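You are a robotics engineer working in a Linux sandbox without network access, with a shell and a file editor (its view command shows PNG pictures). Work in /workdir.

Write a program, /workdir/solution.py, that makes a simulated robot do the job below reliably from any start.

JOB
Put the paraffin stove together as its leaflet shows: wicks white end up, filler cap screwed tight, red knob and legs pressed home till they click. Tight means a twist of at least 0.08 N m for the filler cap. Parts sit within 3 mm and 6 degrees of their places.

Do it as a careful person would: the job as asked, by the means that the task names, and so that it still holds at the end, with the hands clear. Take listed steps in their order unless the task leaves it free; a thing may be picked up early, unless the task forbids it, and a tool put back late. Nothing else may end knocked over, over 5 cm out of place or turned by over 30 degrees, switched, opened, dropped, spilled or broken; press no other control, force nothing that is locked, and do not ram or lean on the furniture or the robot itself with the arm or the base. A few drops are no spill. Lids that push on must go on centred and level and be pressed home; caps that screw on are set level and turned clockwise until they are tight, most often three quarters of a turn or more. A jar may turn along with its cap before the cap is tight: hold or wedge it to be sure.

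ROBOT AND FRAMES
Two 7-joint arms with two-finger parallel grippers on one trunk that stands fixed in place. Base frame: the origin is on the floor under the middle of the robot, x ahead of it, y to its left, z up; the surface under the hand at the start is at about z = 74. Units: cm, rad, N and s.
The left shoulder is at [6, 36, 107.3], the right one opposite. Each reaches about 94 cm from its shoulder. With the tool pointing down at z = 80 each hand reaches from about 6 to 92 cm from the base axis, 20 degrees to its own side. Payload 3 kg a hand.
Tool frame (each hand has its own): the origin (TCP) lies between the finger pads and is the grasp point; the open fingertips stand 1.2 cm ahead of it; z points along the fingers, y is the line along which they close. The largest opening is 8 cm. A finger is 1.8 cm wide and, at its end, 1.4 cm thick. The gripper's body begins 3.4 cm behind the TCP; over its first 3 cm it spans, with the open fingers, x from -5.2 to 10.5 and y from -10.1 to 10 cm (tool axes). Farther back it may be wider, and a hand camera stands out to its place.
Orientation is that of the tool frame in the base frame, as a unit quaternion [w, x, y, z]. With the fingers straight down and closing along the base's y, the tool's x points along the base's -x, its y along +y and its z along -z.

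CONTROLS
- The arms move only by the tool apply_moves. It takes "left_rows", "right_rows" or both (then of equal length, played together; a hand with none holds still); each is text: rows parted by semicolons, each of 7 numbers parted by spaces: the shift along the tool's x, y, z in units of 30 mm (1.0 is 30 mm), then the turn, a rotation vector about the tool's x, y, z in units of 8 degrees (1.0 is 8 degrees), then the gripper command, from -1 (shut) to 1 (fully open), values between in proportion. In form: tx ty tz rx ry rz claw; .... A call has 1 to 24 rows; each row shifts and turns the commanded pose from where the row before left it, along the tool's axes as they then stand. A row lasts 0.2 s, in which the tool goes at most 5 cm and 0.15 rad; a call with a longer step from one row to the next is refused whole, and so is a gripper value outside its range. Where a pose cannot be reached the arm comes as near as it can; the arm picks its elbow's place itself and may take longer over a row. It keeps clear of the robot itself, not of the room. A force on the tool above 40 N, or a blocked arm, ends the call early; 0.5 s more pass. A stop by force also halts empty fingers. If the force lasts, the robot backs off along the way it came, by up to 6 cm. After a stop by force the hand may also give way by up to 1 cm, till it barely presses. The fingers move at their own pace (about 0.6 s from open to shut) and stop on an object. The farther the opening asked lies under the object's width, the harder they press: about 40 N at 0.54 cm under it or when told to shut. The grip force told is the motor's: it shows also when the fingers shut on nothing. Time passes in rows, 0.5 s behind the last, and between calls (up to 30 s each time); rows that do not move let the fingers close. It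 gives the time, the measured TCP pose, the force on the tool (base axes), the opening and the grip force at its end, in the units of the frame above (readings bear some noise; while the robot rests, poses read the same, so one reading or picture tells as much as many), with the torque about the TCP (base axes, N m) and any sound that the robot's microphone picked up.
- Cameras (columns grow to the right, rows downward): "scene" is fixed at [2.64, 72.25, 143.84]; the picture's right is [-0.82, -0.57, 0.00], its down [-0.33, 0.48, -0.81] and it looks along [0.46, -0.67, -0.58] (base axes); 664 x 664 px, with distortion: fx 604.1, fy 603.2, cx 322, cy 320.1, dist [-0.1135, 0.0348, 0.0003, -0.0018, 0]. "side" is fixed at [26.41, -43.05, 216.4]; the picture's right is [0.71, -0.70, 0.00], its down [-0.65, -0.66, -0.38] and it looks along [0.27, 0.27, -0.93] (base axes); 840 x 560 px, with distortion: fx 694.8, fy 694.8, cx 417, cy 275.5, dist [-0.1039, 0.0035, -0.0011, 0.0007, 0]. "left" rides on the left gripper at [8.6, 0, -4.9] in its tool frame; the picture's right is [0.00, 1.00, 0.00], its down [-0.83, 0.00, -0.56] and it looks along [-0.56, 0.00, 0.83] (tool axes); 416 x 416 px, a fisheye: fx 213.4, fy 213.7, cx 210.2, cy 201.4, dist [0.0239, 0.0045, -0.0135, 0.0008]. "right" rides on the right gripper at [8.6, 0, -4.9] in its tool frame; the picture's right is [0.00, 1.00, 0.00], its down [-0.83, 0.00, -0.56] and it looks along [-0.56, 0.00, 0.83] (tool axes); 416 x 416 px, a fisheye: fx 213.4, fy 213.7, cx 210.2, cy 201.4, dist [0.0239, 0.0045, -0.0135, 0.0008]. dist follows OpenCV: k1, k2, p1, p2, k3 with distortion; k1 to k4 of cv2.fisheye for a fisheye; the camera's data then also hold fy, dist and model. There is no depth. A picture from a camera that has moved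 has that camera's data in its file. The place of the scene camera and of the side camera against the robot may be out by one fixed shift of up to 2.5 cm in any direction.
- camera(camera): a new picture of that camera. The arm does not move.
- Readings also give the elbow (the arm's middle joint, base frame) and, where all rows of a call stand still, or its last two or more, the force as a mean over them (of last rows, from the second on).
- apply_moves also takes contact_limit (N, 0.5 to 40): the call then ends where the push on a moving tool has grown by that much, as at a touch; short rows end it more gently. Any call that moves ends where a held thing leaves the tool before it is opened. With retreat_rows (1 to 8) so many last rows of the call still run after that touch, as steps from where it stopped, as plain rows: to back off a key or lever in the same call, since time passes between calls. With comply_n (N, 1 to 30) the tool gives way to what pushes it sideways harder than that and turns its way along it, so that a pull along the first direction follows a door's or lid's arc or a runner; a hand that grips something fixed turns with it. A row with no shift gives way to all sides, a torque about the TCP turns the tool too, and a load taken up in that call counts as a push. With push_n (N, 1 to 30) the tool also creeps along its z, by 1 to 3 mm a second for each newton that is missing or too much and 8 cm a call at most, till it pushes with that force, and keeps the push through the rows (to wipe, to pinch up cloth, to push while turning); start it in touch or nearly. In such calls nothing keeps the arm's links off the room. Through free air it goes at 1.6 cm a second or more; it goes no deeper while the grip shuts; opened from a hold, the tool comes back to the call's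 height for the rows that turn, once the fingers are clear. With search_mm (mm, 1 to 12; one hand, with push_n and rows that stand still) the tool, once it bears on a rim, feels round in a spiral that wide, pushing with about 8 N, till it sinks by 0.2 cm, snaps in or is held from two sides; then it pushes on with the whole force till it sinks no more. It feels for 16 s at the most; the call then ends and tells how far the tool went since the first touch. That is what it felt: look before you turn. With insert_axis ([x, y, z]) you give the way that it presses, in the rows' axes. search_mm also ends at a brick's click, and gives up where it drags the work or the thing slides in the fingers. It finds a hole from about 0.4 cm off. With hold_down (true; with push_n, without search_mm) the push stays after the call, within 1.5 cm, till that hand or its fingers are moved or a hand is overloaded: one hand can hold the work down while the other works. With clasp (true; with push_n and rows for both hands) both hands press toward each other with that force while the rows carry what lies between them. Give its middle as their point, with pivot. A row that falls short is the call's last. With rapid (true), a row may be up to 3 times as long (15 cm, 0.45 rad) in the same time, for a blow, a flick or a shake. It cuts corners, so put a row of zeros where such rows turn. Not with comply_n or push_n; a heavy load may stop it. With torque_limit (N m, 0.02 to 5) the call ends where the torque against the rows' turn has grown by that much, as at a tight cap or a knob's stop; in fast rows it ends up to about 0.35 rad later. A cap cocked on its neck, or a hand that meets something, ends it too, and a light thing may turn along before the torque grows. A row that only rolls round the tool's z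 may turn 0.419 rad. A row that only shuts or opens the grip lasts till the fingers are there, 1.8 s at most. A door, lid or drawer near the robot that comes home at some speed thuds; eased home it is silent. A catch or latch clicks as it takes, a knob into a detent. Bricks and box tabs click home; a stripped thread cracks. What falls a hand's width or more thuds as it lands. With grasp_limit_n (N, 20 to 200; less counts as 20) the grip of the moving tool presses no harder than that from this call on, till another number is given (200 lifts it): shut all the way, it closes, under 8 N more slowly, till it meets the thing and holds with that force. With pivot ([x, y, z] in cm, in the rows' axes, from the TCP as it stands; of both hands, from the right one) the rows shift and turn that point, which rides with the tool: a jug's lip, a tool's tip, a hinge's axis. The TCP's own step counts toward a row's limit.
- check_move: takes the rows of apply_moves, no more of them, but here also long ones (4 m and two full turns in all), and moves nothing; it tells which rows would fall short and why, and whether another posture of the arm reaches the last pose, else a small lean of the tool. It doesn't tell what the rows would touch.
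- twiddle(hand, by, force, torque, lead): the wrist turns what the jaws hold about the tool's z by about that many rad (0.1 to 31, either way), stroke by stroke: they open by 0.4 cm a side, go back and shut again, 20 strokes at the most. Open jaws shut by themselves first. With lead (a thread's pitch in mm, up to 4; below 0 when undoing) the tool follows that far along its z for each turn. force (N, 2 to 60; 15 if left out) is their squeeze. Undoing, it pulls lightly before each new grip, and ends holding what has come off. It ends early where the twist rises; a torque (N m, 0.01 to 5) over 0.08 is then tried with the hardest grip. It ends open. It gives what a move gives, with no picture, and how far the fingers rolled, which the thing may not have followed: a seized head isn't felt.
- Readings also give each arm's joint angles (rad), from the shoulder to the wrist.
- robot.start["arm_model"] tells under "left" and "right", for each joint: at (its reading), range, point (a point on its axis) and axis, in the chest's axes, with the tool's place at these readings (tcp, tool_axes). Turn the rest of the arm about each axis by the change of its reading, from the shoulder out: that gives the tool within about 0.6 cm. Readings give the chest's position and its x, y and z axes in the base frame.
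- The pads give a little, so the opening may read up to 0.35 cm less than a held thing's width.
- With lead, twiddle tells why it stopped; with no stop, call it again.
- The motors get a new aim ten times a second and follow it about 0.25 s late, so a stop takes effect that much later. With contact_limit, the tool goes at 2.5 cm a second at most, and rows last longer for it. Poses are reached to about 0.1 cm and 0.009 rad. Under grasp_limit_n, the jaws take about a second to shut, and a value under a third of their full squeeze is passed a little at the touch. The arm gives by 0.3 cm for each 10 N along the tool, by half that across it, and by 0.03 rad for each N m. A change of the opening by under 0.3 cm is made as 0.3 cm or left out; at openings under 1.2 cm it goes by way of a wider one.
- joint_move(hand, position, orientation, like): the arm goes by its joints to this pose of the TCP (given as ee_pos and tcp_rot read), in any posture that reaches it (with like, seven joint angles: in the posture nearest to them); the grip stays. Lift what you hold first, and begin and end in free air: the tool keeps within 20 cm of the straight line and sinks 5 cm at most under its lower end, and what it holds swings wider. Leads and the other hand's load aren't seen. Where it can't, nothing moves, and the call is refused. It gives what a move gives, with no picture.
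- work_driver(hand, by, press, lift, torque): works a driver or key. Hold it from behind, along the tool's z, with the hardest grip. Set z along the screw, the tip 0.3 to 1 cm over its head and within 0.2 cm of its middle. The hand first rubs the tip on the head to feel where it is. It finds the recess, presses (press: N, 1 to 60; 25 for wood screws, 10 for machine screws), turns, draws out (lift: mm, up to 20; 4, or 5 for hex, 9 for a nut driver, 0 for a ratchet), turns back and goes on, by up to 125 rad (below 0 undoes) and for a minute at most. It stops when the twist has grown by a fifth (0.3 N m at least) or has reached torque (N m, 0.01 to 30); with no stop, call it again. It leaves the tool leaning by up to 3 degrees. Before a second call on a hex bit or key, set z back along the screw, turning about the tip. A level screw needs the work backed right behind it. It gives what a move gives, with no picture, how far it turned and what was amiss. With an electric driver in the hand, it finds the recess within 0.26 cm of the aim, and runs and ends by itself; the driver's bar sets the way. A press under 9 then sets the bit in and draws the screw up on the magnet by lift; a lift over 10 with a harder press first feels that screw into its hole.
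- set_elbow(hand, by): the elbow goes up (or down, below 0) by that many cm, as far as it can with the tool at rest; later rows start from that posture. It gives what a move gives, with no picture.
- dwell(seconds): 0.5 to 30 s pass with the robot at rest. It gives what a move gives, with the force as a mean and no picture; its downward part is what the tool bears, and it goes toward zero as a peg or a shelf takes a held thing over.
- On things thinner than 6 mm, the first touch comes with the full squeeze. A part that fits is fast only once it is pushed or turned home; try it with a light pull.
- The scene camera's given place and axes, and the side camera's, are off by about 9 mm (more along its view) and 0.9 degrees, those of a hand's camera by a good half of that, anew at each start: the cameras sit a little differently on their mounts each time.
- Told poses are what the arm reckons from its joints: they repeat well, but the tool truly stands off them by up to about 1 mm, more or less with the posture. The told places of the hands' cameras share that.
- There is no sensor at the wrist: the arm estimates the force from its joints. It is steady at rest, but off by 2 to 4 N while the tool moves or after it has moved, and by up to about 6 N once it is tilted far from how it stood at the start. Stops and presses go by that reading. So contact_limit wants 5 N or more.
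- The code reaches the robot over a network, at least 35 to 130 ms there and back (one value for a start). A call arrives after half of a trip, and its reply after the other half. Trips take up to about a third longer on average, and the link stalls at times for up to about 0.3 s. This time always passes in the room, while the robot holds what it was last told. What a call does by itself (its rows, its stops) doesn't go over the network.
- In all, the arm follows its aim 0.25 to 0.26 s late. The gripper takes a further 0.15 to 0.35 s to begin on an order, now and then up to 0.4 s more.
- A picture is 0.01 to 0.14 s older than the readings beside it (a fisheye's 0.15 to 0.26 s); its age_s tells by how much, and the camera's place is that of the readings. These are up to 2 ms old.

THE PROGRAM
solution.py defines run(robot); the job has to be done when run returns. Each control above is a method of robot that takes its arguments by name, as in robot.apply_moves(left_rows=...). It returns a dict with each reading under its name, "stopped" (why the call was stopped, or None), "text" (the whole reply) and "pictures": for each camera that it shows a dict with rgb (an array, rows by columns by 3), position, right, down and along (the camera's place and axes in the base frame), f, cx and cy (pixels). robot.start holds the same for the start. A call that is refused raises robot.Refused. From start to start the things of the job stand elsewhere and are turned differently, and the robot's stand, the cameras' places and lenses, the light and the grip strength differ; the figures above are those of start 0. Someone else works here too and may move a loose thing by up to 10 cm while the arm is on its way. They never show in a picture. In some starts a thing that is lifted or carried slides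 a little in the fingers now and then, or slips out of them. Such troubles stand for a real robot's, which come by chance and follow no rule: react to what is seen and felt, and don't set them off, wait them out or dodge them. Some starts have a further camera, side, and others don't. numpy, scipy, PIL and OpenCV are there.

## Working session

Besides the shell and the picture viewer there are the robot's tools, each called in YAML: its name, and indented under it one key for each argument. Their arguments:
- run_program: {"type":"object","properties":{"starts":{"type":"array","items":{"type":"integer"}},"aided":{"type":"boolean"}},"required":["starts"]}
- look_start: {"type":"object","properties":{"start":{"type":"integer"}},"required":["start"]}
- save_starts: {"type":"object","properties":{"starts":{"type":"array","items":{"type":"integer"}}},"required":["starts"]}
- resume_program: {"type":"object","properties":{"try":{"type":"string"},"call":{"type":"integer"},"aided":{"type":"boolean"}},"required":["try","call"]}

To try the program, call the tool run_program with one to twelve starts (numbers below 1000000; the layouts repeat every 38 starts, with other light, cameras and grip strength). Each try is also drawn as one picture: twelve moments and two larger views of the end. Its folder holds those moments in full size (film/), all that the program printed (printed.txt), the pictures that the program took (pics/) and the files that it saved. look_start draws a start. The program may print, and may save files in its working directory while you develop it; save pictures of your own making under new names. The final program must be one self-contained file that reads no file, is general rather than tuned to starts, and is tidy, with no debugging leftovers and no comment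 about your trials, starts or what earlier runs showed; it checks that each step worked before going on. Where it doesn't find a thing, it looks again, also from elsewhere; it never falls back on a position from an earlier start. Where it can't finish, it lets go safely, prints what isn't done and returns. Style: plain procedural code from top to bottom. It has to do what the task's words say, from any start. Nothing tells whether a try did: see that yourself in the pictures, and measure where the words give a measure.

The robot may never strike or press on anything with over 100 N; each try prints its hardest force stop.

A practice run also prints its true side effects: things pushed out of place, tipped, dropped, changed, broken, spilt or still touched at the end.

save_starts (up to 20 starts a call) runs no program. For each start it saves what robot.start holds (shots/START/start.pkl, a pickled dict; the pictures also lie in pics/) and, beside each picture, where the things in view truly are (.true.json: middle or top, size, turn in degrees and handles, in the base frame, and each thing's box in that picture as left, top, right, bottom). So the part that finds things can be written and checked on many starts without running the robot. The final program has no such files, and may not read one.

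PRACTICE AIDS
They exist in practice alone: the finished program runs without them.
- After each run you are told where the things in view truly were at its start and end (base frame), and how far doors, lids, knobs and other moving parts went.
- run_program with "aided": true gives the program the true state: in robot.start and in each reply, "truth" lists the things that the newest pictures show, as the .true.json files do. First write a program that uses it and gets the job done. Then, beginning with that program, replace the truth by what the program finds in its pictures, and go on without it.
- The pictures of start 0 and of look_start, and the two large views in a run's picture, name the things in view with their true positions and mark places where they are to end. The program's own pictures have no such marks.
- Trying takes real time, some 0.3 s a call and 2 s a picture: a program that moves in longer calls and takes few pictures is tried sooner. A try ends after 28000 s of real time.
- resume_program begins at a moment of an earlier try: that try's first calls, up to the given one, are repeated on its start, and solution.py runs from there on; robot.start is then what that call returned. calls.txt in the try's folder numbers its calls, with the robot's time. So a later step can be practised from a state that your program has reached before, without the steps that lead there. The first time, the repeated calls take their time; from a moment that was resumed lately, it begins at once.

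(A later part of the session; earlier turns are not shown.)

```bash
cd /workdir; cat src/g_room.py src/h_plan.py src/i_look.py
```

```text
# ---------------------------------------------------------------- room to move
# A solid is a row of numbers: its foot, its axes, its length, its inner and outer radius and its two half widths.

def solid(pose, length, outer=FAR, inner=-FAR, half=(FAR, FAR)):
    return np.r_[pose[0], pose[1].ravel(), length, inner, outer, half]


def solids_of(name, pose):
    part = PARTS[name]
    if name != 'pan support':
        return [solid(pose, part['height'], part['radius'], part['radius'] - part.get('wall', FAR))]
    pieces = [solid(pose, 1.75, part['radius'], part['radius'] - part['wall'])]
    for k in range(3):
        fin = (k + 0.5) * THIRD
        pieces.append(solid(compose(pose, (9.2 * flat(k * THIRD), EYE)), 1.2, 1.1))
        pieces.append(solid(compose(pose, (6.7 * flat(fin), spun(fin))), part['height'], half=(3.7, 0.2)))
    return pieces


def room(*without):
    """Everything that is known to stand on the table, apart from the loose parts at the given poses."""
    solids = [solid((UP * (TABLE - 30), EYE), 30.0)]
    if 'board' in state:
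        solids.append(solid(raised(state['board'], -5.0), 5.0, half=BOARD_HALF))
        solids.append(solid(compose(state['leaflet'], (0 * UP, turn([0, 0.56, 0]))), 31.0, half=(1.0, 22.0)))
    if 'tank' in state:
        solids += [solid(state['tank'], height, radius) for radius, height in ((12.0, 5.2), (7.8, 7.0), (2.35, 7.7))]
        for places, radius in ((TUBES, 0.8), (SOCKETS, 1.0), ([NECK], 1.1), ([SPINDLE], 0.5)):
            solids += [solid((at_height(on_tank(place), BOARD), EYE), place[2], radius) for place in places]
    for name, point in state['racks']:
        solids.append(solid((point, state['board'][1]), RACK - BOARD, half=PARTS[name]['rack']))
    for item in state['done']:
        solids += solids_of(item[0], home_of(item))
    for name, poses in state['loose'].items():
        solids += [piece for pose in poses if all(pose is not other for other in without) for piece in solids_of(name, pose)]
    return np.array(solids)


def distances(points, solids):
    """How far each point is from the nearest solid."""
    return each_distance(points, solids).min(0)


def each_distance(points, solids):
    u, v, h = np.moveaxis((points - solids[:, None, :3]) @ solids[:, 3:12].reshape(-1, 3, 3), -1, 0)
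    length, inner, outer, a, b = solids[:, 12:].T[..., None]
    r = np.hypot(u, v)
    return np.maximum.reduce([inner - r, r - outer, np.abs(u) - a, np.abs(v) - b, -h, h - length])


def block(*bounds):
    """Points on a box's faces, so close together that no leg fits between them."""
    points = corners(*[np.linspace(low, high, math.ceil((high - low) / 1.3) + 1) for low, high in bounds])
    return points[np.isclose(points[:, :, None], bounds).any((1, 2))]


FINGER = np.array([[x, share * np.interp(z, [-2.3, -0.5], [2.7, 1.4]), z] for x in (-0.9, 0.0, 0.9)
                   for share in (0.0, 0.5, 1.0) for z in (1.2, 0.6, 0.0, -0.5, -1.1, -1.7, -2.3, -2.9)])
BODY = np.vstack([block((-2, 2), (-10.3, 10.3), (-11.1, -3.4)), block((-3.2, 3.2), (-5, 5), (-11.1, -6)),
                  block((-5.25, -3), (-1.6, 1.6), (-8.1, -4.2)), block((7.2, 11), (-1.9, 1.9), (-8.2, -4.6)),
                  block((3.2, 7.1), (-1.3, 1.3), (-9.2, -6.6))])
BALLS = np.array([[0, 0, -12, 4.9], [0, 0, -16, 4.9], [0, 0, -21, 5.5], [0, 6.5, -13, 3.0], [0, -6.5, -13, 3.0]])


def fingers(gap):
    return np.vstack([(FINGER + [0, gap / 2, 0]) * [1, side, 1] for side in (-1, 1)])


def placed(pose, points):
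    return pose[0] + points @ pose[1].T


def body_room(hand, pose, solids):
    """The least distance of the hand's body and the wrist from the solids."""
    balls = np.vstack([placed(pose, BALLS[:, :3]), wrist(hand, pose)])
    least = (distances(balls, solids) - [*BALLS[:, 3], 7.0]).min()
    near = each_distance(placed(pose, BODY[::16]), solids).min(1) < 7.5
    return min(least, distances(placed(pose, BODY), solids[near]).min() if near.any() else 3.0)


def hull_of(name):
    """Points on a part's rims and sides, in its own frame."""
    radius, height = PARTS[name]['radius'], PARTS[name]['height']
    return np.vstack([circle(UP * z, radius, 6 + int(2 * radius))[0] for z in np.linspace(0, height, 4)])


def carried(hand):
    """The fingers and what they hold, as points in the tool's frame."""
    points = fingers(max(state['jaws'][hand], float(read(hand, 'opening'))))
    return np.vstack([points, placed(state['held'][1], hull_of(state['held'][0]))]) if state['held'] else points


def route(hand, start, end, points, solids):
    """The corners of a way up, across and down that keeps clear of the solids."""
    def is_clear(pose):
        below = placed(pose, np.vstack([points, BODY]))[:, 2].min() < CRUISE
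        return not below and distances(placed(pose, points), solids).min() > 2.0 and body_room(hand, pose, solids) > 2.0

    for z in np.arange(CRUISE + 1.5, 125.0, 1.5):
        first, last = (raised(pose, max(0.0, z - pose[0][2])) for pose in (start, end))
        if all(is_clear(pose) for pose in [first] + between(hand, first, last, 2.5, 0.25)):
            break
    return [first, first, last, last, end]


def go(hand, pose):
    """Goes over everything that is known; on the way down it stops at anything that is not."""
    way = route(hand, tool(hand), pose, carried(hand), room())
    move(hand, *way[:-1], step=3.0 if state['held'] else 4.5)
    if way[-2][0][2] > pose[0][2] + 0.01:
        lower(hand, pose, 1.5, 16)


def use(hand):
    """Takes the other hand out of the way and gives this one its plain posture if it has wound itself up."""
    if norm(tool(OTHER[hand])[0] - rest_pose(OTHER[hand])[0]) > 3.0:
        park(OTHER[hand])
    state['hand'] = hand
    if wound_up(hand) > 1.2 and not state['held']:
        park(hand)


def wound_up(hand):
    return abs(read(hand, 'joint angles')[2])


def park(hand):
    """Brings the hand well away from the work, in the arm's plain posture."""
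    p, R = rest_pose(hand)
    go(hand, (p, R))
    if wound_up(hand) > 0.7:
        call('joint_move', hand=hand, position=list(p), orientation=[0.0, 0.0, 1.0, 0.0],
             like=[0.55 * SIDE[hand], -0.8, 0.0, 2.75, 0.0, 1.2, 0.55 * SIDE[hand]])
        note('untwist', read(hand, 'joint angles'), tool(hand)[0], state['reading']['stopped'])


def rest_pose(hand):
    return vec(32.0, 52.0 * SIDE[hand], 108.0), DOWN


def nearer_hand(point):
    return min(SIDE, key=lambda hand: norm(point - shoulder(hand)))


def view(hand, pose):
    """Takes a picture from the pose, or from the nearest one that is free and in reach."""
    solids = room()
    for _ in range(60):
        if stretch(hand, pose) > 69.0:
            pose = pose[0] + unit(at_height(shoulder(hand) - pose[0], 0.0)), pose[1]
        elif min(distances(placed(pose, carried(hand)), solids).min(), body_room(hand, pose, solids)) < 2.5:
            pose = raised(pose, 1.0)
    use(hand)
    go(hand, pose)
    return look(hand)


# ---------------------------------------------------------------- choosing a grip
# A grip is the tool's pose in the frame of the part; the tool may lean about the line along which the fingers close.

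def grip_of(beside, height, lean, back):
    R = DOWN @ turn([0.0, lean, 0.0])
    return vec(*beside, height) - back * R[:, 2], R


def shallowness(name, height):
    """A cost for grips that take in less of a part than the best one does."""
    short = abs(height - PARTS[name]['grips'][0])
    return short + 4.0 * short ** 2 * (name in SQUAT)


def grips_for(name, source, target):
    """The ways to hold a part, as (cost, beside, height, lean, back), the cheapest first."""
    part = PARTS[name]
    lying = [tilt_of(pose) > 1.0 for pose in (source, target)]
    heights, backs = part['grips'], (0.0, 0.25, 0.5, 0.8) if any(lying) or name in SQUAT else (0.0,)
    if any(lying) and name in RACKED:
        heights, backs = [heights[0] - 0.6, heights[0]], (0.0, 0.5, 0.9, 1.1, 1.2, 1.3, 1.4, 1.5, 1.6, 1.68)
    if all(lying):
        heights, leans = [part['height'] / 2], [(2.0 * abs(lean), math.pi / 2 + lean) for lean in (0.0, -0.3, 0.3, -0.6, 0.6)]
    elif any(lying):
        leans = [(0.0, lean) for lean in (0.8, 0.95, 1.1, 1.3)] + [(0.0, 0.6)] * lying[1]
    else:
        leans = [(2.0 * lean, lean) for lean in [0.0, 0.15, 0.3, 0.5] + [0.7, 0.9] * (name in RACKED)]
    return sorted({(cost + shallowness(name, height + back) + 0.1 * j, beside, height, sign * lean, back)
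                   for cost, lean in leans for sign in (-1, 1) for height in heights
                   for j, beside in enumerate(part.get('beside', [(0, 0)])) for back in backs
                   if (back - 1.2) * abs(math.tan(lean)) <= 0.5})


def pose_cost(hand, pose, gap, solids, own):
    """How awkward a pose is; the fingers, open by gap, have to get there from above past the part's own solids."""
    if pose[1][2, 2] > -0.22 or abs(pose[1][2, 1]) > 0.65 or not 25.0 < stretch(hand, pose) < 71.3:
        return math.inf
    twist = abs(yaw_and_lean(hand, pose)[0] - easy_yaw(hand, pose[0]))
    if twist > 2.5 or bend(hand, pose) < 0.05:
        return math.inf
    tips = distances(placed(raised(pose, 0.35), fingers(gap)), solids).min() if gap else 1.0
    if tips < 0.6 and distances(placed(pose, fingers(gap)), solids).min() < 0.15:
        return math.inf
    if gap and distances(np.vstack([placed(raised(pose, 0.7 * k), fingers(gap)) for k in range(1, 5)]), own).min() < 0.15:
        return math.inf
    body, near_part = body_room(hand, pose, solids), body_room(hand, pose, own)
    if body < 0.4 or near_part < 0.25:
        return math.inf
    return (0.25 * max(0.0, stretch(hand, pose) - 67.0) + 2.0 * max(0.0, 0.4 - bend(hand, pose)) + 0.1 * twist ** 2
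            + 0.4 * angle(-UP, pose[1][:, 2]) + 3.0 * max(0.0, 0.6 - tips) + 1.5 * max(0.0, 1.5 - body)
            + max(0.0, 0.8 - near_part))


def tried_before(pose):
    """A cost for poses like those that have led to trouble with this part."""
    return sum(max(0.0, 1.5 - 2.0 * norm(turn_of(R.T @ pose[1]))) for p, R in state['tried'] if norm(p - pose[0]) < 2.0)


def ways_to_hold(hand, name, pose, grip, gap, solids, sweeps=(0.0,)):
    """The three best turns of a grip about the part's axis, as (cost, pose of the tool)."""
    own = np.array(solids_of(name, pose))
    spins = (np.arange(3) + 0.5) * THIRD if name == 'pan support' else np.arange(36) * math.pi / 18
    if name == 'pan support' and grip[0][0] < 0:
        spins = spins + math.pi
    ways = []
    for spin in spins:
        poses = [compose((pose[0], pose[1] @ spun(spin - sweep)), grip) for sweep in sweeps]
        ways.append((max(pose_cost(hand, each, gap, solids, own) for each in poses) + tried_before(poses[0]), poses[0]))
    return sorted((way for way in ways if way[0] < math.inf), key=lambda way: way[0])[:3]


def open_gap(name):
    return min(8.0, PARTS[name]['width'] + (3.0 if 'wall' in PARTS[name] else 1.7 if name != 'inner sleeve' else 3.0))


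def ways_home(hand, name, home, grip, solids):
    """The walls of the sleeves leave no more room between them than the fingers take."""
    return ways_to_hold(hand, name, home, grip, None if 'wall' in PARTS[name] else PARTS[name]['width'] + 1.0, solids)


def ways_down(hand, name, target, beside, height, lean, back, solids):
    """A squat part may be let go a little short of its resting pose, since it tips the rest of the way."""
    lying = tilt_of(target) > 1.0
    plumb = math.copysign(lying * math.pi / 2, lean)
    for left in (0.0, 0.15, 0.3) + (0.45, 0.62) * (not lying) if name in SQUAT else (0.0,):
        grip = grip_of(beside, height, lean + np.clip(plumb - lean, -left, left), back)
        rest = raised(target, PARTS[name]['radius'] * math.sin(left))
        ways = ways_to_hold(hand, name, rest, grip, PARTS[name]['width'] + 1.0, solids)
        if ways or left >= abs(plumb - lean):
            return [(cost + 2.0 * left, pose) for cost, pose in ways]
    return []


def plans(name, source, target, final, known=None):
    """Ways to take a part from one pose to another, as (cost, hand, grip, pick pose, put pose), the best first.

    known keeps the ways of picking it up from one call to the next.
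    """
    solids, found, known = room(source), [], {} if known is None else known
    if tilt_of(source) > 2.4:
        source, target = flipped(name, source), flipped(name, target)
    for cost, *hold in grips_for(name, source, target):
        grip = grip_of(*hold)
        if len(found) > 12 and cost > min(plan[0] for plan in found):
            break
        for hand in SIDE:
            if (hand, *hold) not in known:
                known[(hand, *hold)] = ways_to_hold(hand, name, source, grip, open_gap(name), solids)
            picks = known[(hand, *hold)]
            if picks:
                puts = ways_home(hand, name, target, grip, solids) if final else ways_down(hand, name, target, *hold, solids)
                found += [(cost + a + b + 0.01 * norm(pick[0] - shoulder(hand)), hand, grip, pick, put)
                          for a, pick in picks for b, put in puts]
    return sorted(found, key=lambda plan: plan[0])


def way_home(hand, item):
    """The tool's pose for the seat, with the part held as it is."""
    name, inside = state['held']
    grip = inverse(inside)
    if name == 'pan support':
        grip = compose((0 * UP, spun(-bearing(grip[0]))), grip)
    for _, put in ways_home(hand, name, home_of(item), grip, room()):
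        if in_reach(hand, [raised(put, PARTS[name]['hover']), put]):
            return put
    raise Trouble('the %s cannot reach its place as it is held' % name)


def hover_over(name, source, pick):
    """The pose over the grip at which the fingers are clear of the part."""
    top = placed(source, hull_of(name))[:, 2].max()
    return raised(pick, top + 2.0 - placed(pick, fingers(open_gap(name)))[:, 2].min())


def workable(name, source, found, hover):
    """The first of the plans whose whole way the arm can go."""
    for plan in found[:40]:
        _, hand, grip, pick, put = plan
        over, load = hover_over(name, source, pick), placed(inverse(grip), hull_of(name))
        way = route(hand, pick, raised(put, hover), np.vstack([fingers(PARTS[name]['width']), load]), room(source))
        use(hand)
        if in_reach(hand, [raised(over, max(0.0, CRUISE + 3.0 - over[0][2])), pick, *way[1::2], put]):
            return plan
    return None


def free_spots(name, source):
    """Free places on the board that both hands can get at, the best first."""
    part = PARTS[name]
    size = part['radius'] if name in SQUAT or tilt_of(source) < 1.0 else math.hypot(part['radius'], part['height'] / 2)
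    xs, ys = (np.arange(size + 2.0 - half, half - size - 2.0, 1.5) for half in BOARD_HALF)
    points = placed(state['board'], corners(xs, ys, (1.0,)))
    space = distances(points, room(source)[2:]) - size
    far = np.max([np.linalg.norm(points - shoulder(hand), axis=1) for hand in SIDE], 0)
    scores = np.minimum(space, 6.0) - 0.3 * np.maximum(far, 70.0) - 0.02 * np.linalg.norm(points - source[0], axis=1)
    spots = []
    for k in np.argsort(-scores):
        if space[k] > 1.2 and len(spots) < 12 and all(norm(points[k] - spot) > 6.0 for spot in spots):
            spots.append(points[k])
    return [at_height(spot, BOARD) for spot in spots]


def leads_on(item, target, spots):
    """Tells whether a part that rests at the target can be taken to the stove or, if squat and lying, stood up."""
    name, known = item[0], {}
    if name in SQUAT and tilt_of(target) > 1.0:
        return any(plans(name, target, (spot, EYE), False, known) for spot in spots[:4])
    return any(plan[0] < 9.0 for plan in plans(name, target, home_of(item), True))


def plan_rest(item, source):
    """A plan that sets the part down on the board, on its way to the stove, and its pose there."""
    name, spots, known = item[0], free_spots(item[0], source), {}
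    standing = [[(spot, EYE)] for spot in spots]
    lying = [[lying_pose(name, spot, k * math.pi / 6) for k in range(12)] for spot in spots]
    if tilt_of(source) > 2.4:
        choices = lying + [[flipped(name, (spot, EYE))] for spot in spots if norm(spot - source[0]) > 8.0]
    elif tilt_of(source) > 1.0 or name in RACKED:
        choices = standing * (name in SQUAT) + lying
    else:
        choices = standing
    for targets in choices:
        options = [(plans(name, source, target, False, known), target) for target in targets]
        for found, target in sorted((option for option in options if option[0]), key=lambda option: option[0][0][0]):
            plan = (tilt_of(source) > 2.4 or leads_on(item, target, spots)) and workable(name, source, found, 3.0)
            if plan:
                return [(plan, target)]
    return []


# ---------------------------------------------------------------- looking round

def eye_pose(eye, yaw, lean):
    R = upright(yaw) @ turn([0.0, lean, 0.0])
    return eye - R @ LENS, R


def sweep(hand, middle, round_):
    """Pictures of one side of the table; every round takes them from other places."""
    shift = 5.0 * flat(2.4 * round_) * (round_ > 0)
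    views = [(-16, 16, 0.0), (-12, 42, 0.0), (2, 54, -1.1), (6, 28, 0.0), (-4, 16, 0.9)]
    return [view(hand, eye_pose(vec(middle[0] + x, middle[1] + y * SIDE[hand], 106.0) + shift, yaw * SIDE[hand], 0.3))
            for x, y, yaw in views]


def fit_tank(shots, mount=False):
    """Finds the tank anew, wherever it stands; tells whether it was seen."""
    middle, _ = tank_middle(shots)
    guess = at_height(middle, BOARD), spun(tank_yaw(shots, middle))
    screens = [(at_height(middle, foot[2]), *rest) for foot, *rest in screens_but(None)[1:]] if state['done'] else []
    pose, quality = fit(shots, tank_outline, guess, [2, 2, 0.02, 1e-3, 1e-3, 0.1], (16, 12, 8, 6, 4, 3, 2, 2, 2),
                        screens, mount=mount)
    note('tank', pose[0], round(bearing(pose[1][:, 0]), 3), round(quality, 2))
    if quality > 0.4:
        state['tank'] = pose
    return quality > 0.4


def calibrate(hand, middle):
    """Looks at the tank from five sides, to learn where it stands and how the camera sits on the hand."""
    side = SIDE[hand]
    views = [(0.0, 6, 13, 0.0), (-1.2 * side, 5, 9, 0.0), (0.0, 0, 9, 0.4), (side, 5, 9, 0.0), (0.0, 3, 7, 0.0)]
    for round_ in range(4):
        state['mount'][hand] = np.zeros(6)
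        shots = [view(hand, view_pose(at_height(middle, BOARD + 7.0), yaw + 0.15 * round_, ahead, above, (0.0, lean)))
                 for yaw, ahead, above, lean in views]
        if (fit_tank(shots, mount=True) and norm((state['tank'][0] - middle)[:2]) < 5.0
                and all(fit([shot], tank_outline, state['tank'], [1e-3] * 6, (2,))[1] > 0.45 for shot in shots)):
            state['balance'][hand] = white_balance(shots, state['tank'][0])
            return
        middle = tank_middle(shots + sweep(hand, middle, round_))[0]
    raise Trouble('the tank was not found')


def take_stock(shots, name, middle, reach, doubt=1.0):
    """Replaces what is known of the parts of one kind round a middle by what the pictures show."""
    others = [pose for pose in state['loose'][name] if (np.abs(middle_of(name, pose) - middle)[:2] > reach).any()]
    found = candidates(shots, name, middle, reach)
    note('stock', name, *['%s t%.2f q%.2f s%.2f;' % (pose[0].round(2).tolist(), tilt_of(pose), q, s) for pose, q, s in found[max(0, missing(name) - 1):missing(name) + 1]])
    seen = [pose for pose, quality, _ in found if quality > doubt * PARTS[name]['sure']
            and all(norm(pose[0] - other[0]) > 2.0 for other in others)][:missing(name)]
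    state['loose'][name] = (seen + others)[:missing(name)]
    for pose in seen if name in RACKED else ():
        if tilt_of(pose) < 0.1 and past_edge(pose[0])[0] < -1.0 and all(norm(pose[0] - point) > 1.0 for _, point in state['racks']):
            state['racks'].append((name, at_height(pose[0], BOARD)))
    return seen


def survey():
    """Looks over the whole table; a part that it does not show is still looked for where it was."""
    shots = sweep('right', state['tank'][0], state['surveys']) + sweep('left', state['tank'][0], state['surveys'])
    state['surveys'] += 1
    if not refit_tank(shots):
        fit_tank(shots)
    if 'board' not in state:
        state['board'] = find_board(shots)[0]
        state['leaflet'] = find_leaflet(shots)[1:]
    for name in filter(missing, PARTS):
        before = state['loose'][name]
        seen = take_stock(shots, name, state['board'][0], np.add(BOARD_HALF, 17.0), 0.9 if name in RACKED else 0.55)
        unseen = [pose for pose in before if all(norm(pose[0] - other[0]) > 2.0 for other in seen)]
        state['loose'][name] = (seen + unseen)[:missing(name)]


def end_roughness(shot, name, pose, z):
    """How uneven an end of a lying part looks, and how squarely the camera sees it."""
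    radius = PARTS[name]['radius']
    disc = placed(pose, np.vstack([circle(UP * z, share * radius, 16)[0] for share in (0.1, 0.3, 0.5, 0.7)]))
    pixels = project(shot, disc)
    square = unit(camera(shot)[0] - disc.mean(0)) @ pose[1][:, 2] * (1 if z else -1)
    light = np.log(sample(shot['rgb'], pixels).sum(1) + 20.0)
    return float(light.std()), max(0.0, square - 0.2) * (sample(shot['clear'], pixels).min() > 0.9)


def closed_end_up(hand, name, pose):
    """A lying part's pose with z towards its closed end, which is plain where the open one is not."""
    middle, axis, height = middle_of(name, pose), pose[1][:, 2], PARTS[name]['height']
    vote = 0.0
    for sign in (-1, 1):
        yaw = easy_yaw(hand, middle) + np.clip(wrap(bearing(-sign * axis) - easy_yaw(hand, middle)), -2.4, 2.4)
        shot = view(hand, view_pose(middle + sign * axis * height / 2, yaw, 0.0, 4.0))
        for z in (0.0, height):
            roughness, weight = end_roughness(shot, name, pose, z)
            note('end', sign, z, round(roughness, 3), round(weight, 2))
            vote += weight * math.log(roughness / 0.08 + 0.1) * (-1 if z else 1)
    return pose if vote > 0 else flipped(name, pose)


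def look_closely(name, pose):
    """Looks at a part from three sides; returns its pose if it is there."""
    middle = middle_of(name, pose)
    hand = nearer_hand(middle)
    top = at_height(middle, placed(pose, hull_of(name))[:, 2].max())
    shots = [view(hand, view_pose(top, easy_yaw(hand, middle) + yaw, 1.0, 6.0 + 0.6 * PARTS[name]['radius']))
             for yaw in (-1.7, 0.0, 1.7)]
    seen = take_stock(shots, name, middle, (12.0, 12.0))
    near = [k for k, other in enumerate(seen) if norm((middle_of(name, other) - middle)[:2]) < 2.5]
    if not near:
        return None
    pose = seen[near[0]]
    pose = flipped(name, pose) if tilt_of(pose) > 2.4 and name in SQUAT else pose
    if tilt_of(pose) > 1.0 and name not in RACKED:
        pose = fit_part(shots, name, closed_end_up(hand, name, pose), LEVEL, (8, 6, 4, 3, 2, 2))[0]
    elif name in SQUAT:
        note('top', name, [np.round(end_roughness(shot, name, pose, PARTS[name]['height']), 3) for shot in shots])
    state['loose'][name][near[0]] = pose
    return pose


def locate(name, attempt):
    """The pose of the part to take next: one that leans comes first, one that lies last."""
    for _ in range(6):
        known = sorted(state['loose'][name], key=lambda pose: (
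            2 * (tilt_of(pose) > 1.0) - has_fallen(name, pose), round(norm(pose[0] - state['tank'][0]))))
        if not known:
            survey()
            continue
        pose = known[attempt // 3 % len(known)]
        if name not in RACKED or attempt or has_fallen(name, pose):
            pose = look_closely(name, pose)
        if pose:
            return pose
    raise Trouble('no %s was found' % name)
```

```bash
cd /workdir; cat src/j_work.py src/dbg.py src/e11.py src/e12.py; cat /tmp/a.py
```

```text
# ---------------------------------------------------------------- taking a part
# state['held'] is the name of the part in the hand and its pose in the tool's frame, or None.

def is_holding(hand, name):
    width = PARTS[name]['width']
    return state['jaws'][hand] == 0 and abs(read(hand, 'opening') - width) < min(0.35, 0.6 * width)


def last_look(hand, name, source, over):
    """Makes sure that the part is still there and corrects its place across the line of sight."""
    middle, solids = middle_of(name, source), room(source)
    poses = [over] + [view_pose(over[0], easy_yaw(hand, middle) + yaw, 0.0, 2.0) for yaw in (0, -0.8, 0.8, -1.6, 1.6, -2.4, 2.4)]
    free = [pose for pose in poses if distances(np.linspace(placed(pose, LENS), middle, 40)[:-3], solids).min() > 0.4]
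    if free and free[0] is not over:
        shot = view(hand, free[0])
    else:
        go(hand, over)
        shot = look(hand)
    seen, quality = fit([shot], outline_of(name, has_fallen(name, source)), source, [1.0, 1.0, 0.01, 1e-3, 1e-3, 1e-3],
                        (8, 6, 4, 3, 2, 2), screens_but(name))
    note('pick', name, seen[0], 'shift', seen[0] - source[0], round(quality, 2))
    if quality < 0.8 * PARTS[name]['sure'] or norm(seen[0] - source[0]) > 0.9:
        raise Trouble('the %s is not where it was' % name)
    across = unit(np.cross(UP, middle - shot['eye']))
    return source[0] + across * ((seen[0] - source[0]) @ across), source[1]


def pick(hand, name, source, pose):
    inside = compose(inverse(pose), source)
    use(hand)
    jaws(hand, open_gap(name))
    seen = last_look(hand, name, source, hover_over(name, source, pose))
    pose = compose(seen, inverse(inside))
    state['tried'].append(pose)
    if norm(tool(hand)[0] - hover_over(name, seen, pose)[0]) > 1.0:
        go(hand, hover_over(name, seen, pose))
    move(hand, hover_over(name, seen, pose))
    for height in (1.0, 0.0):
        lower(hand, raised(pose, height), 0.5, 12)
    jaws(hand, 0.0)
    note('grip', read(hand, 'opening'))
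    if not is_holding(hand, name):
        raise Trouble('the fingers did not close on the %s' % name)
    state['loose'][name] = [other for other in state['loose'][name] if other is not source]
    state['held'], state['taken from'] = (name, inside), seen
    move(hand, raised(pose, 3.0), step=0.6)


def in_hand(shot):
    """A picture with its camera's place, and what can hide the held part, given in the tool's frame."""
    p, R = inverse(shot['tool'])
    screens = [(p + R @ foot, R @ axis, *size) for foot, axis, *size in screens_but(None)]
    return {**shot, 'eye': p + R @ shot['eye'], 'axes': R @ shot['axes'], 'screens': screens}


def past_held(shot):
    """A picture with the held part masked out."""
    clear = shot['clear'].copy()
    if state['held'] and state['held'][0] != 'pan support':
        name, inside = state['held']
        pixels = project(shot, placed(compose(shot['tool'], inside), hull_of(name)))
        cv2.fillConvexPoly(clear, cv2.convexHull(pixels.astype(np.int32)), 0)
    return {**shot, 'clear': cv2.erode(clear, np.ones((5, 5), np.uint8))}


def refit_held(hand, shots):
    """Corrects the held part's pose in the hand."""
    name, inside = state['held']
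    if not is_holding(hand, name):
        raise Trouble('the %s has slipped out of the fingers' % name)
    slack = [0.3, 0.05, 0.3, 0.08, 0.08, 0.08] if 'wall' in PARTS[name] else [0.1, 0.02, 0.1, 0.003, 0.03, 0.003]
    shots, slides = [in_hand(shot) for shot in shots], (0.0, 0.5, -0.5, 1.0)
    fits = [fit(shots, outline_of(name, True), (inside[0] - slide * inside[1][:, 2], inside[1]), slack, (8, 6, 4, 3, 2, 2),
                about=(0 * UP, EYE)) for slide in slides]
    (pose, quality), _ = max(zip(fits, slides), key=lambda result: result[0][1] - 0.12 * bool(result[1]))
    change = compose(pose, inverse(inside))
    note('held', change[0], turn_of(change[1]), round(quality, 2))
    if quality > 0.7 * PARTS[name]['sure']:
        state['held'] = name, pose


def let_go(hand):
    """Opens the fingers a little and lifts them off."""
    if state['jaws'][hand] == 0:
        jaws(hand, read(hand, 'opening') + 1.0)
    state['held'] = None
    move(hand, raised(tool(hand), 5.0), step=0.8)


def press(hand, force, rows, **options):
    """Pushes straight down with the given force."""
    stopped = play(hand, still(rows), push_n=force, insert_axis=list(-tool(hand)[1][2]), **options)['stopped']
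    if stopped and 'search_mm' not in options:
        raise Trouble(stopped)


def ease(hand, force):
    """Takes back what the arm has given under a push."""
    play(hand, rows_through(hand, [raised(tool(hand), 0.028 * force)], 0.3) + still(1))


def put_down(hand, pose, resting):
    """Sets the held part down off the stove, where it is expected to come to rest."""
    name = state['held'][0]
    go(hand, raised(pose, 3.0))
    if not touch(hand, raised(pose, 1.0), 0.5, 8):
        touch(hand, raised(pose, -0.5), 0.2, 5)
    if name in RACKED and tool(hand)[0][2] > pose[0][2] + 0.7:
        press(hand, 8, 4, search_mm=5)
    note('down', tool(hand)[0] - pose[0])
    let_go(hand)
    state['loose'][name].append(resting)


# ---------------------------------------------------------------- putting a part on the stove

def refit_tank(shots):
    """Corrects the tank's pose as these pictures show it; tells whether they show it near where it was."""
    p, R = state['tank']
    pose, quality = fit([past_held(shot) for shot in shots], tank_outline, (at_height(p, BOARD), spun(bearing(R[:, 0]))),
                        [0.5, 0.5, 0.05, 1e-4, 1e-4, 0.02], (8, 6, 4, 3, 2, 2), screens_but(None)[1:])
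    note('tank', pose[0], 'shift', pose[0] - p, round(bearing(pose[1][:, 0]) - bearing(R[:, 0]), 4), round(quality, 2))
    if quality > 0.4:
        state['tank'] = pose
    return quality > 0.4


def find_tank_again(hand):
    for round_ in range(3):
        middle = tank_middle([past_held(shot) for shot in round_tank(hand, state['tank'][0], 22.0, round_)])[0]
        if fit_tank([past_held(shot) for shot in round_tank(hand, middle, 13.0, round_)]):
            return
    raise Trouble('the tank was not found again')


def round_tank(hand, middle, distance, round_):
    """Pictures of the tank from three sides."""
    yaws = easy_yaw(hand, middle) + 0.2 * round_ + vec(-1.9, 0.0, 1.9)
    return [view(hand, eye_pose(at_height(middle, 101.0) - distance * flat(yaw), yaw, 0.0)) for yaw in yaws]


def overview_pose(hand, item, over):
    """A second place from which the camera sees the seat past the held part."""
    name = item[0]
    yaw, easy = yaw_and_lean(hand, over)[0], easy_yaw(hand, over[0])
    if name == 'leg':
        yaws = [easy + wrap(bearing(state['tank'][0] - seat_of(item)) + by - easy) for by in (-0.6, 0.0, 0.6)]
        yaw = max(yaws, key=lambda other: min(abs(other - yaw), 0.8) - 9.0 * (abs(other - easy) > 2.5))
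        return at_height(seat_of(item), over[0][2]), upright(yaw)
    ahead = 7.0 + PARTS[name]['radius'] * ('wall' in PARTS[name])
    return view_pose(at_height(state['tank'][0], over[0][2]), yaw, ahead, 4.0)


def aim(item, R):
    """The tool's pose, turned about as R is, that sets the held part upright on its seat."""
    foot, axes = state['held'][1]
    R = swing(R @ axes[:, 2], UP) @ R
    if item[0] == 'pan support':
        R = spun(wrap(3 * (bearing(home_of(item)[1][:, 0]) - bearing(R @ axes[:, 0]))) / 3) @ R
    return seat_of(item) - R @ foot, R


def line_up(hand, item, put):
    """Brings the held part over its seat, by what the camera shows of both; returns the tool's pose for the seat."""
    hover = PARTS[item[0]]['hover']
    for _ in range(3):
        shots = [view(hand, overview_pose(hand, item, raised(put, hover)))]
        go(hand, raised(put, hover))
        shots.append(look(hand))
        refit_held(hand, shots)
        if refit_tank(shots):
            put = aim(item, put[1])
            move(hand, raised(put, hover))
            return put
        find_tank_again(hand)
        put = way_home(hand, item)
    raise Trouble('the tank cannot be made out')


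def insert(hand, item, put, aside):
    """Lowers the held part into its guide, feeling round for it if need be; tells whether it has gone in."""
    part = PARTS[item[0]]
    depth = part['entry'] - part['seat']
    put = put[0] + aside * unit(at_height(put[1][:, 0], 0.0)), put[1]
    if not touch(hand, raised(put, depth + 1.2), 0.5, 8) and not touch(hand, raised(put, depth + 0.5), 0.3, 8):
        spy('over', item[0], hand)
        touch(hand, raised(put, -0.4), 0.2, 5)
        note('touch', tool(hand)[0] - put[0])
        for options in ({}, {'search_mm': 4}):
            if tool(hand)[0][2] - put[0][2] > part['caught']:
                press(hand, 9, 4, **options)
                note('search', options, tool(hand)[0] - put[0], brief())
    return tool(hand)[0][2] - put[0][2] <= part['caught']


def click_home(hand, name):
    for force in (16, 22, 28):
        if 'snap' not in state['heard']:
            press(hand, force, 6)
            note('press', force, tool(hand)[0], state['heard'].split())
    press(hand, 14, 3)
    ease(hand, 14)
    if 'snap' not in state['heard']:
        raise Trouble('the %s did not click' % name)


def check_home(hand, item, height):
    """Looks at a part that has been let go; one that is not in its place counts as loose again."""
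    name, part = item[0], PARTS[item[0]]
    yaw, easy = yaw_and_lean(hand, tool(hand))[0], easy_yaw(hand, tool(hand)[0])
    shots = [look(hand)]
    for by in (1.3, 2.4):
        shots.append(view(hand, view_pose(seat_of(item) + UP * part['height'], yaw - math.copysign(by, yaw - easy), 1.0, 6.0)))
        refit_tank(shots)
        home = raised(home_of(item), height - part['seat'])
        fits = [fit_part(shots, name, raised(home, z), [0.2, 0.2, 0.3, 0.03, 0.03, 0.03]) for z in (0.0, 0.7, 1.4)]
        pose, quality = max(fits, key=lambda result: result[1] - 0.1 * norm(result[0][0] - home[0]))
        off = middle_of(name, pose) - middle_of(name, home)
        note('home', off, round(tilt_of(pose), 3), round(quality, 2))
        spy('end', name, hand)
        if name in CLICKING or quality > 0.85 * part['sure'] and np.abs(off).max() < 0.4 and tilt_of(pose) < 0.08:
            return
    state['done'].remove(item)
    state['loose'][name] += [pose] * (quality > 0.85 * part['sure'])
    raise Trouble('the %s does not sit in its place' % name)


def put_on(hand, item, put):
    name = item[0]
    state['heard'] = ''
    for aside in (0.0, 0.0, 0.5, -0.5, None):
        if aside is None:
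            raise Trouble('the %s does not go into its place' % name)
        put = line_up(hand, item, put)
        if insert(hand, item, put, aside):
            break
        move(hand, raised(tool(hand), 2.0), step=0.5)
    if name in CLICKING:
        click_home(hand, name)
    let_go(hand)
    state['done'].add(item)
    check_home(hand, item, PARTS[name]['seat'])


def screw(hand, pose):
    """Turns the cap stroke by stroke until the twist has risen to the torque asked for; tells how far."""
    rolled = 0.0
    for _ in range(24):
        reply = call('twiddle', hand=hand, by=STROKE, force=15, torque=0.13, lead=2)
        state['jaws'][hand] = float(read(hand, 'opening'))
        rolled += float(reply['fingers rolled'])
        if reply['stopped']:
            note('screw', round(rolled, 1), reply['stopped'], tool(hand)[0] - pose[0])
        if 'rose to the torque' in str(reply['stopped']):
            return rolled
        move(hand, (at_height(pose[0], tool(hand)[0][2]), pose[1]), contact_limit=15)
    raise Trouble('the filler cap does not get tight')


def tighten(item, attempt):
    """Screws the cap down that sits on the neck."""
    name, solids = item[0], room()
    ways = [(cost + height + 0.5 * (hand != state['hand']), hand, pose) for hand in SIDE for height in (1.8, 2.0, 2.2, 2.5)
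            for cost, pose in ways_to_hold(hand, name, home_of(item), grip_of((0, 0), height, 0.0, 0.0), open_gap(name), solids,
                                           (0.0, STROKE / 2, STROKE))]
    if not ways:
        raise Trouble('the filler cap is out of reach')
    _, hand, pose = min(ways, key=lambda way: way[0])
    note('PLAN', ('tighten', 0), hand, 'lean 0', pose[0] - seat_of(item))
    grip = compose(inverse(state['tank']), pose)
    if not refit_tank(round_tank(hand, state['tank'][0], 13.0, attempt)):
        find_tank_again(hand)
    pose = compose(state['tank'], grip)
    state['tried'].append(pose)
    jaws(hand, open_gap(name))
    go(hand, raised(pose, 3.0))
    lower(hand, pose, 0.5, 12)
    jaws(hand, 0.0)
    if not is_holding(hand, name):
        raise Trouble('the fingers did not close on the filler cap')
    screw(hand, pose)
    let_go(hand)
    check_home(hand, item, PARTS[name]['home'])
    state['tight'] = True


def draw_tank_near():
    """Slides the tank a little towards the robot, by a leg socket, if its neck is beyond the reach of both hands."""
    neck = on_tank(NECK)
    hand = nearer_hand(neck + vec(0.0, 3.0, 0.0))
    if min(norm((neck - shoulder(each))[:2]) for each in SIDE) < 79.2:
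        return
    way = min(4.5, norm((neck - shoulder(hand))[:2]) - 78.0) * unit(at_height(shoulder(hand) - neck, 0.0))
    socket = max((on_tank(place) for place in SOCKETS), key=lambda point: point @ way)
    yaw = bearing(socket - state['tank'][0])
    pose = at_height(socket, BOARD + 6.8), upright(easy_yaw(hand, socket) + wrap(2 * (yaw - easy_yaw(hand, socket))) / 2)
    use(hand)
    jaws(hand, 3.8)
    go(hand, raised(pose, 3.0))
    lower(hand, pose, 0.4, 12)
    jaws(hand, 0.0)
    note('NOTE socket', read(hand, 'opening'))
    move(hand, (pose[0] + way, pose[1]), step=0.3, contact_limit=25)
    let_go(hand)
    state['tank'] = state['tank'][0] + way, state['tank'][1]
    find_tank_again(hand)


# ---------------------------------------------------------------- the job

def bring_home(item, attempt):
    """Takes one part to the stove, by way of a rest on the board where it cannot go there at once."""
    name = item[0]
    for _ in range(6):
        source = locate(name, attempt)
        direct = not (name in SQUAT and tilt_of(source) > 0.1)
        plan = direct and workable(name, source, plans(name, source, home_of(item), True), PARTS[name]['hover'])
        resting = None
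        if not plan or name in SQUAT and plan[0] > 4.0:
            options = [(plan, None)] * bool(plan) + plan_rest(item, source)
            if not options:
                raise Trouble('there is no way to take the %s' % name)
            plan, resting = min(options, key=lambda option: option[0][0] + 1.5 * bool(option[1]))
        tell_plan(item if resting is None else ('rest', resting[0]), source, plan)
        _, hand, _, grip_pose, put = plan
        pick(hand, name, source, grip_pose)
        if resting is None:
            return put_on(hand, item, put)
        put_down(hand, put, resting)
    raise Trouble('the %s cannot be brought to the stove' % name)


def recover():
    """Gets the working hand empty and clear; a part that it still holds goes back to where it came from."""
    hand = state['hand']
    if state['held']:
        name, inside = state['held']
        try:
            if is_holding(hand, name):
                move(hand, raised(tool(hand), 2.5), step=0.5, contact_limit=16)
                if wound_up(hand) > 0.7:
                    park(hand)
                put_down(hand, compose(state['taken from'], inverse(inside)), state['taken from'])
        except Trouble as trouble:
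            print('While putting a part back:', trouble)
        if state['held']:
            state['loose'][name].append(state['taken from'])
    try:
        let_go(hand)
    except Trouble as trouble:
        print('While letting go:', trouble)


def insist(step, *arguments, attempts=6):
    """Tries a step until it works; the step is told how often it has failed."""
    for attempt in range(attempts):
        try:
            return step(*arguments, attempt)
        except Trouble as trouble:
            print('Trying again:', trouble)
            note('TROUBLE', arguments, trouble, brief())
            recover()
    raise Trouble('too many tries have failed')


def get_to_know(hand, attempt):
    pictures = state['robot'].start['pictures']
    middle = state['tank'][0] if 'tank' in state else tank_middle([make_shot(each, pictures[each]) for each in SIDE])[0]
    calibrate(hand, middle)


def prepare(attempt):
    survey()
    if any(len(state['loose'][name]) < missing(name) for name in PARTS):
        survey()
    draw_tank_near()


def assemble(item, attempt):
    if attempt:
        survey()
    bring_home(item, attempt)
    state['tried'] = []


def run(robot):
    state.update(robot=robot, reading=robot.start, heard='', hand='left', held=None, done=set(), racks=[], tried=[], tight=False,
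                 surveys=0, loose={name: [] for name in PARTS}, jaws={hand: 8.0 for hand in SIDE}, mount={hand: np.zeros(6) for hand in SIDE},
                 balance={hand: np.ones(3, np.float32) for hand in SIDE})
    items = [(name, k) for name in PARTS for k in range(len(PARTS[name]['places']))]
    try:
        if not resume():
            for hand in SIDE:
                insist(get_to_know, hand, attempts=2)
            insist(prepare, attempts=2)
            checkpoint()
        for item in items:
            if item not in state['done']:
                insist(assemble, item, attempts=ATTEMPTS)
                if item[0] == 'filler cap':
                    insist(tighten, item, attempts=3)
                checkpoint()
    except Trouble as trouble:
        print('Stopped:', trouble)
    try:
        use(OTHER[state['hand']])
    except Trouble as trouble:
        print('While drawing back:', trouble)
    undone = [name for name in PARTS if missing(name)]
    print('Not done: ' + ', '.join(undone) if undone else 'The stove is put together.')


import pickle, time
np.set_printoptions(precision=2, suppress=True, linewidth=200)
DBG = dict(n=0, calls=0, log=open('log.txt', 'w'))
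def note(*a):
    print('%4.0f' % state['reading'].get('time_s', 0), 'p%d' % DBG['n'], *a, file=DBG['log'], flush=True)
def look(hand):
    r = state['robot'].camera(camera=hand); s = make_shot(hand, r['pictures'][hand])
    DBG['n'] += 1
    d = {k: v for k, v in s.items() if k not in ('layers', 'clear', 'rgb')}
    d['raw'] = np.array(r['pictures'][hand]['rgb']).astype(np.uint8); d['truth'] = r.get('truth'); d['state'] = snapshot()
    pickle.dump(d, open('p%03d.pkl' % DBG['n'], 'wb'))
    return s
def snapshot():
    return pickle.loads(pickle.dumps({k: v for k, v in state.items() if k not in ('robot', 'reading')}))
def checkpoint():
    pickle.dump(snapshot(), open('cp_%02d.pkl' % len(state['done']), 'wb')); note('checkpoint', len(state['done']))
def brief():
    skip = ('time_s', 'left_', 'right_', 'chest', 'left joints', 'right joints', 'stopped in', 'truth')
    return ' | '.join(l for l in state['reading']['text'].split('\n') if not l.startswith(skip))[:300]
def tell_plan(item, source, plan):
    c, hand, grip, pk, pt = plan
    note('PLAN', item, hand, 'cost %.2f' % c, 'src', source[0], 'tilt %.2f' % tilt_of(source), 'grip', grip[0], 'lean %.2f' % angle(-UP, grip[1][:, 2]),
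         'yaws %.2f %.2f' % (yaw_and_lean(hand, pk)[0], yaw_and_lean(hand, pt)[0]), 'stretch %.1f %.1f' % (stretch(hand, pk), stretch(hand, pt)))
TN = {'filler cap': 'filler cap', 'wick': 'wick', 'leg': 'stove leg', 'inner sleeve': 'inner flame sleeve', 'outer sleeve': 'outer flame sleeve', 'heat shield': 'heat shield', 'pan support': 'pan support', 'red knob': 'knob'}
def spy(label, name, hand):
    if 'truth' not in state['robot'].start: return
    T = state['robot'].camera(camera=hand).get('truth') or []
    p = tool(hand)[0]
    c = sorted((t for t in T if TN[name] in t['name']), key=lambda t: norm(np.array(t['centre']) - p))[:1]
    note('  spy', label, [(t['centre'], t['tilt']) for t in c], 'thought', middle_of(name, compose(tool(hand), state['held'][1])) if state['held'] else '', [(t['centre'], t['yaw']) for t in T if 'tank' in t['name']])
ATTEMPTS = 5
def resume():
    import os
    if not os.path.exists('/workdir/resume.txt') or state['robot'].start['time_s'] < 1: return False
    d, n = open('/workdir/resume.txt').read().split()
    state.update(pickle.load(open('/workdir/runs/%s/cp_%02d.pkl' % (d, int(n)), 'rb'))); call('dwell', seconds=0.5); note('checkpoint', 0); return True
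_call = call
DBG['j'] = open('joints.txt', 'w')
def call(name, **arguments):
    r = _call(name, **arguments)
    for h in SIDE:
        if h + '_rows' in arguments or arguments.get('hand') == h:
            print('%.0f' % r['time_s'], h, name, *['%.3f' % v for v in [*r[h + '_joint angles'], *r[h + '_ee_pos'], *r[h + '_tcp_rot'], *r[h + '_elbow']]], 'short' if 'out of reach' in r['text'] else '', file=DBG['j'], flush=True)
    return r
def drop(name, foot, axis):
    source = locate(name, 0)
    plan = workable(name, source, plans(name, source, home_of((name, 0)), True), 5)
    _, hand, grip, pk, put = plan
    pick(hand, name, source, pk)
    S = swing(UP, unit(axis)); inside = state['held'][1]
    R = S @ pk[1]
    foot = state['taken from'][0] + foot
    go(hand, raised((foot - R @ inside[0], R), 3)); move(hand, (foot - R @ inside[0], R), step=0.5)
    jaws(hand, 5.0); state['held'] = None
    move(hand, raised(tool(hand), 6.0), step=1.0)
def turn_over(name):
    for _ in range(2):
        source = locate(name, 0)
        source = state['loose'][name][0] = flipped(name, source)
        plan, resting = plan_rest((name, 0), source)[0]
        tell_plan(('rest', resting[0]), source, plan)
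        pick(plan[1], name, source, plan[3]); put_down(plan[1], plan[4], resting)
_prepare = prepare
def prepare(attempt):
    _prepare(attempt)
    r = np.random.default_rng(int(1000 * state['robot'].start['left_ee_pos'][0]))
    if state['tank'][0][1] > 10: turn_over('red knob')
    for k in range(3): drop('wick', vec(*r.normal(0, 0.3, 2), 2.0), UP + 0.3 * flat(r.uniform(0, 6.28)))
    drop('leg', vec(0, 0, 2.0), UP + 0.1 * flat(r.uniform(0, 6.28)))
    drop('leg', vec(1.2, 0, 1.8), UP + 0.15 * flat(r.uniform(-2.0, -1.2)))
    survey()
_assemble = assemble
def assemble(item, attempt):
    if item[0] in SQUAT: locate(item[0], 0); return
    if item[0] == 'pan support': return
    _assemble(item, attempt)
def tighten(*a): pass
exec(open('/workdir/dev.py').read())
for r,ns,at,reach in (('029_start3',(80,81,82),vec(58,-18,76),(12,12)),('029_start3',range(70,80),None,None),('029_start22',range(85,95),None,None)):
    s=pic(r,ns[-1]); shots=[pic(r,n,False) for n in ns]
    if at is None: at,reach=state['board'][0],np.add(BOARD_HALF,17.)
    T={tuple(t['centre']):(t['name'],t['tilt']) for s in shots for t in s['truth'] if ('wick' in t['name'] or 'leg' in t['name']) and t['centre'][2]<83}; print(T)
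    for name in RACKED:
        if name=='leg' and len(shots)<5: continue
        t0=time.time(); f=candidates(shots,name,at,reach); print('=>',[(middle_of(name,p).round(1).tolist(),round(math.degrees(tilt_of(p))),round(q,2)) for p,q,_ in f if q>.3],round(time.time()-t0))
```

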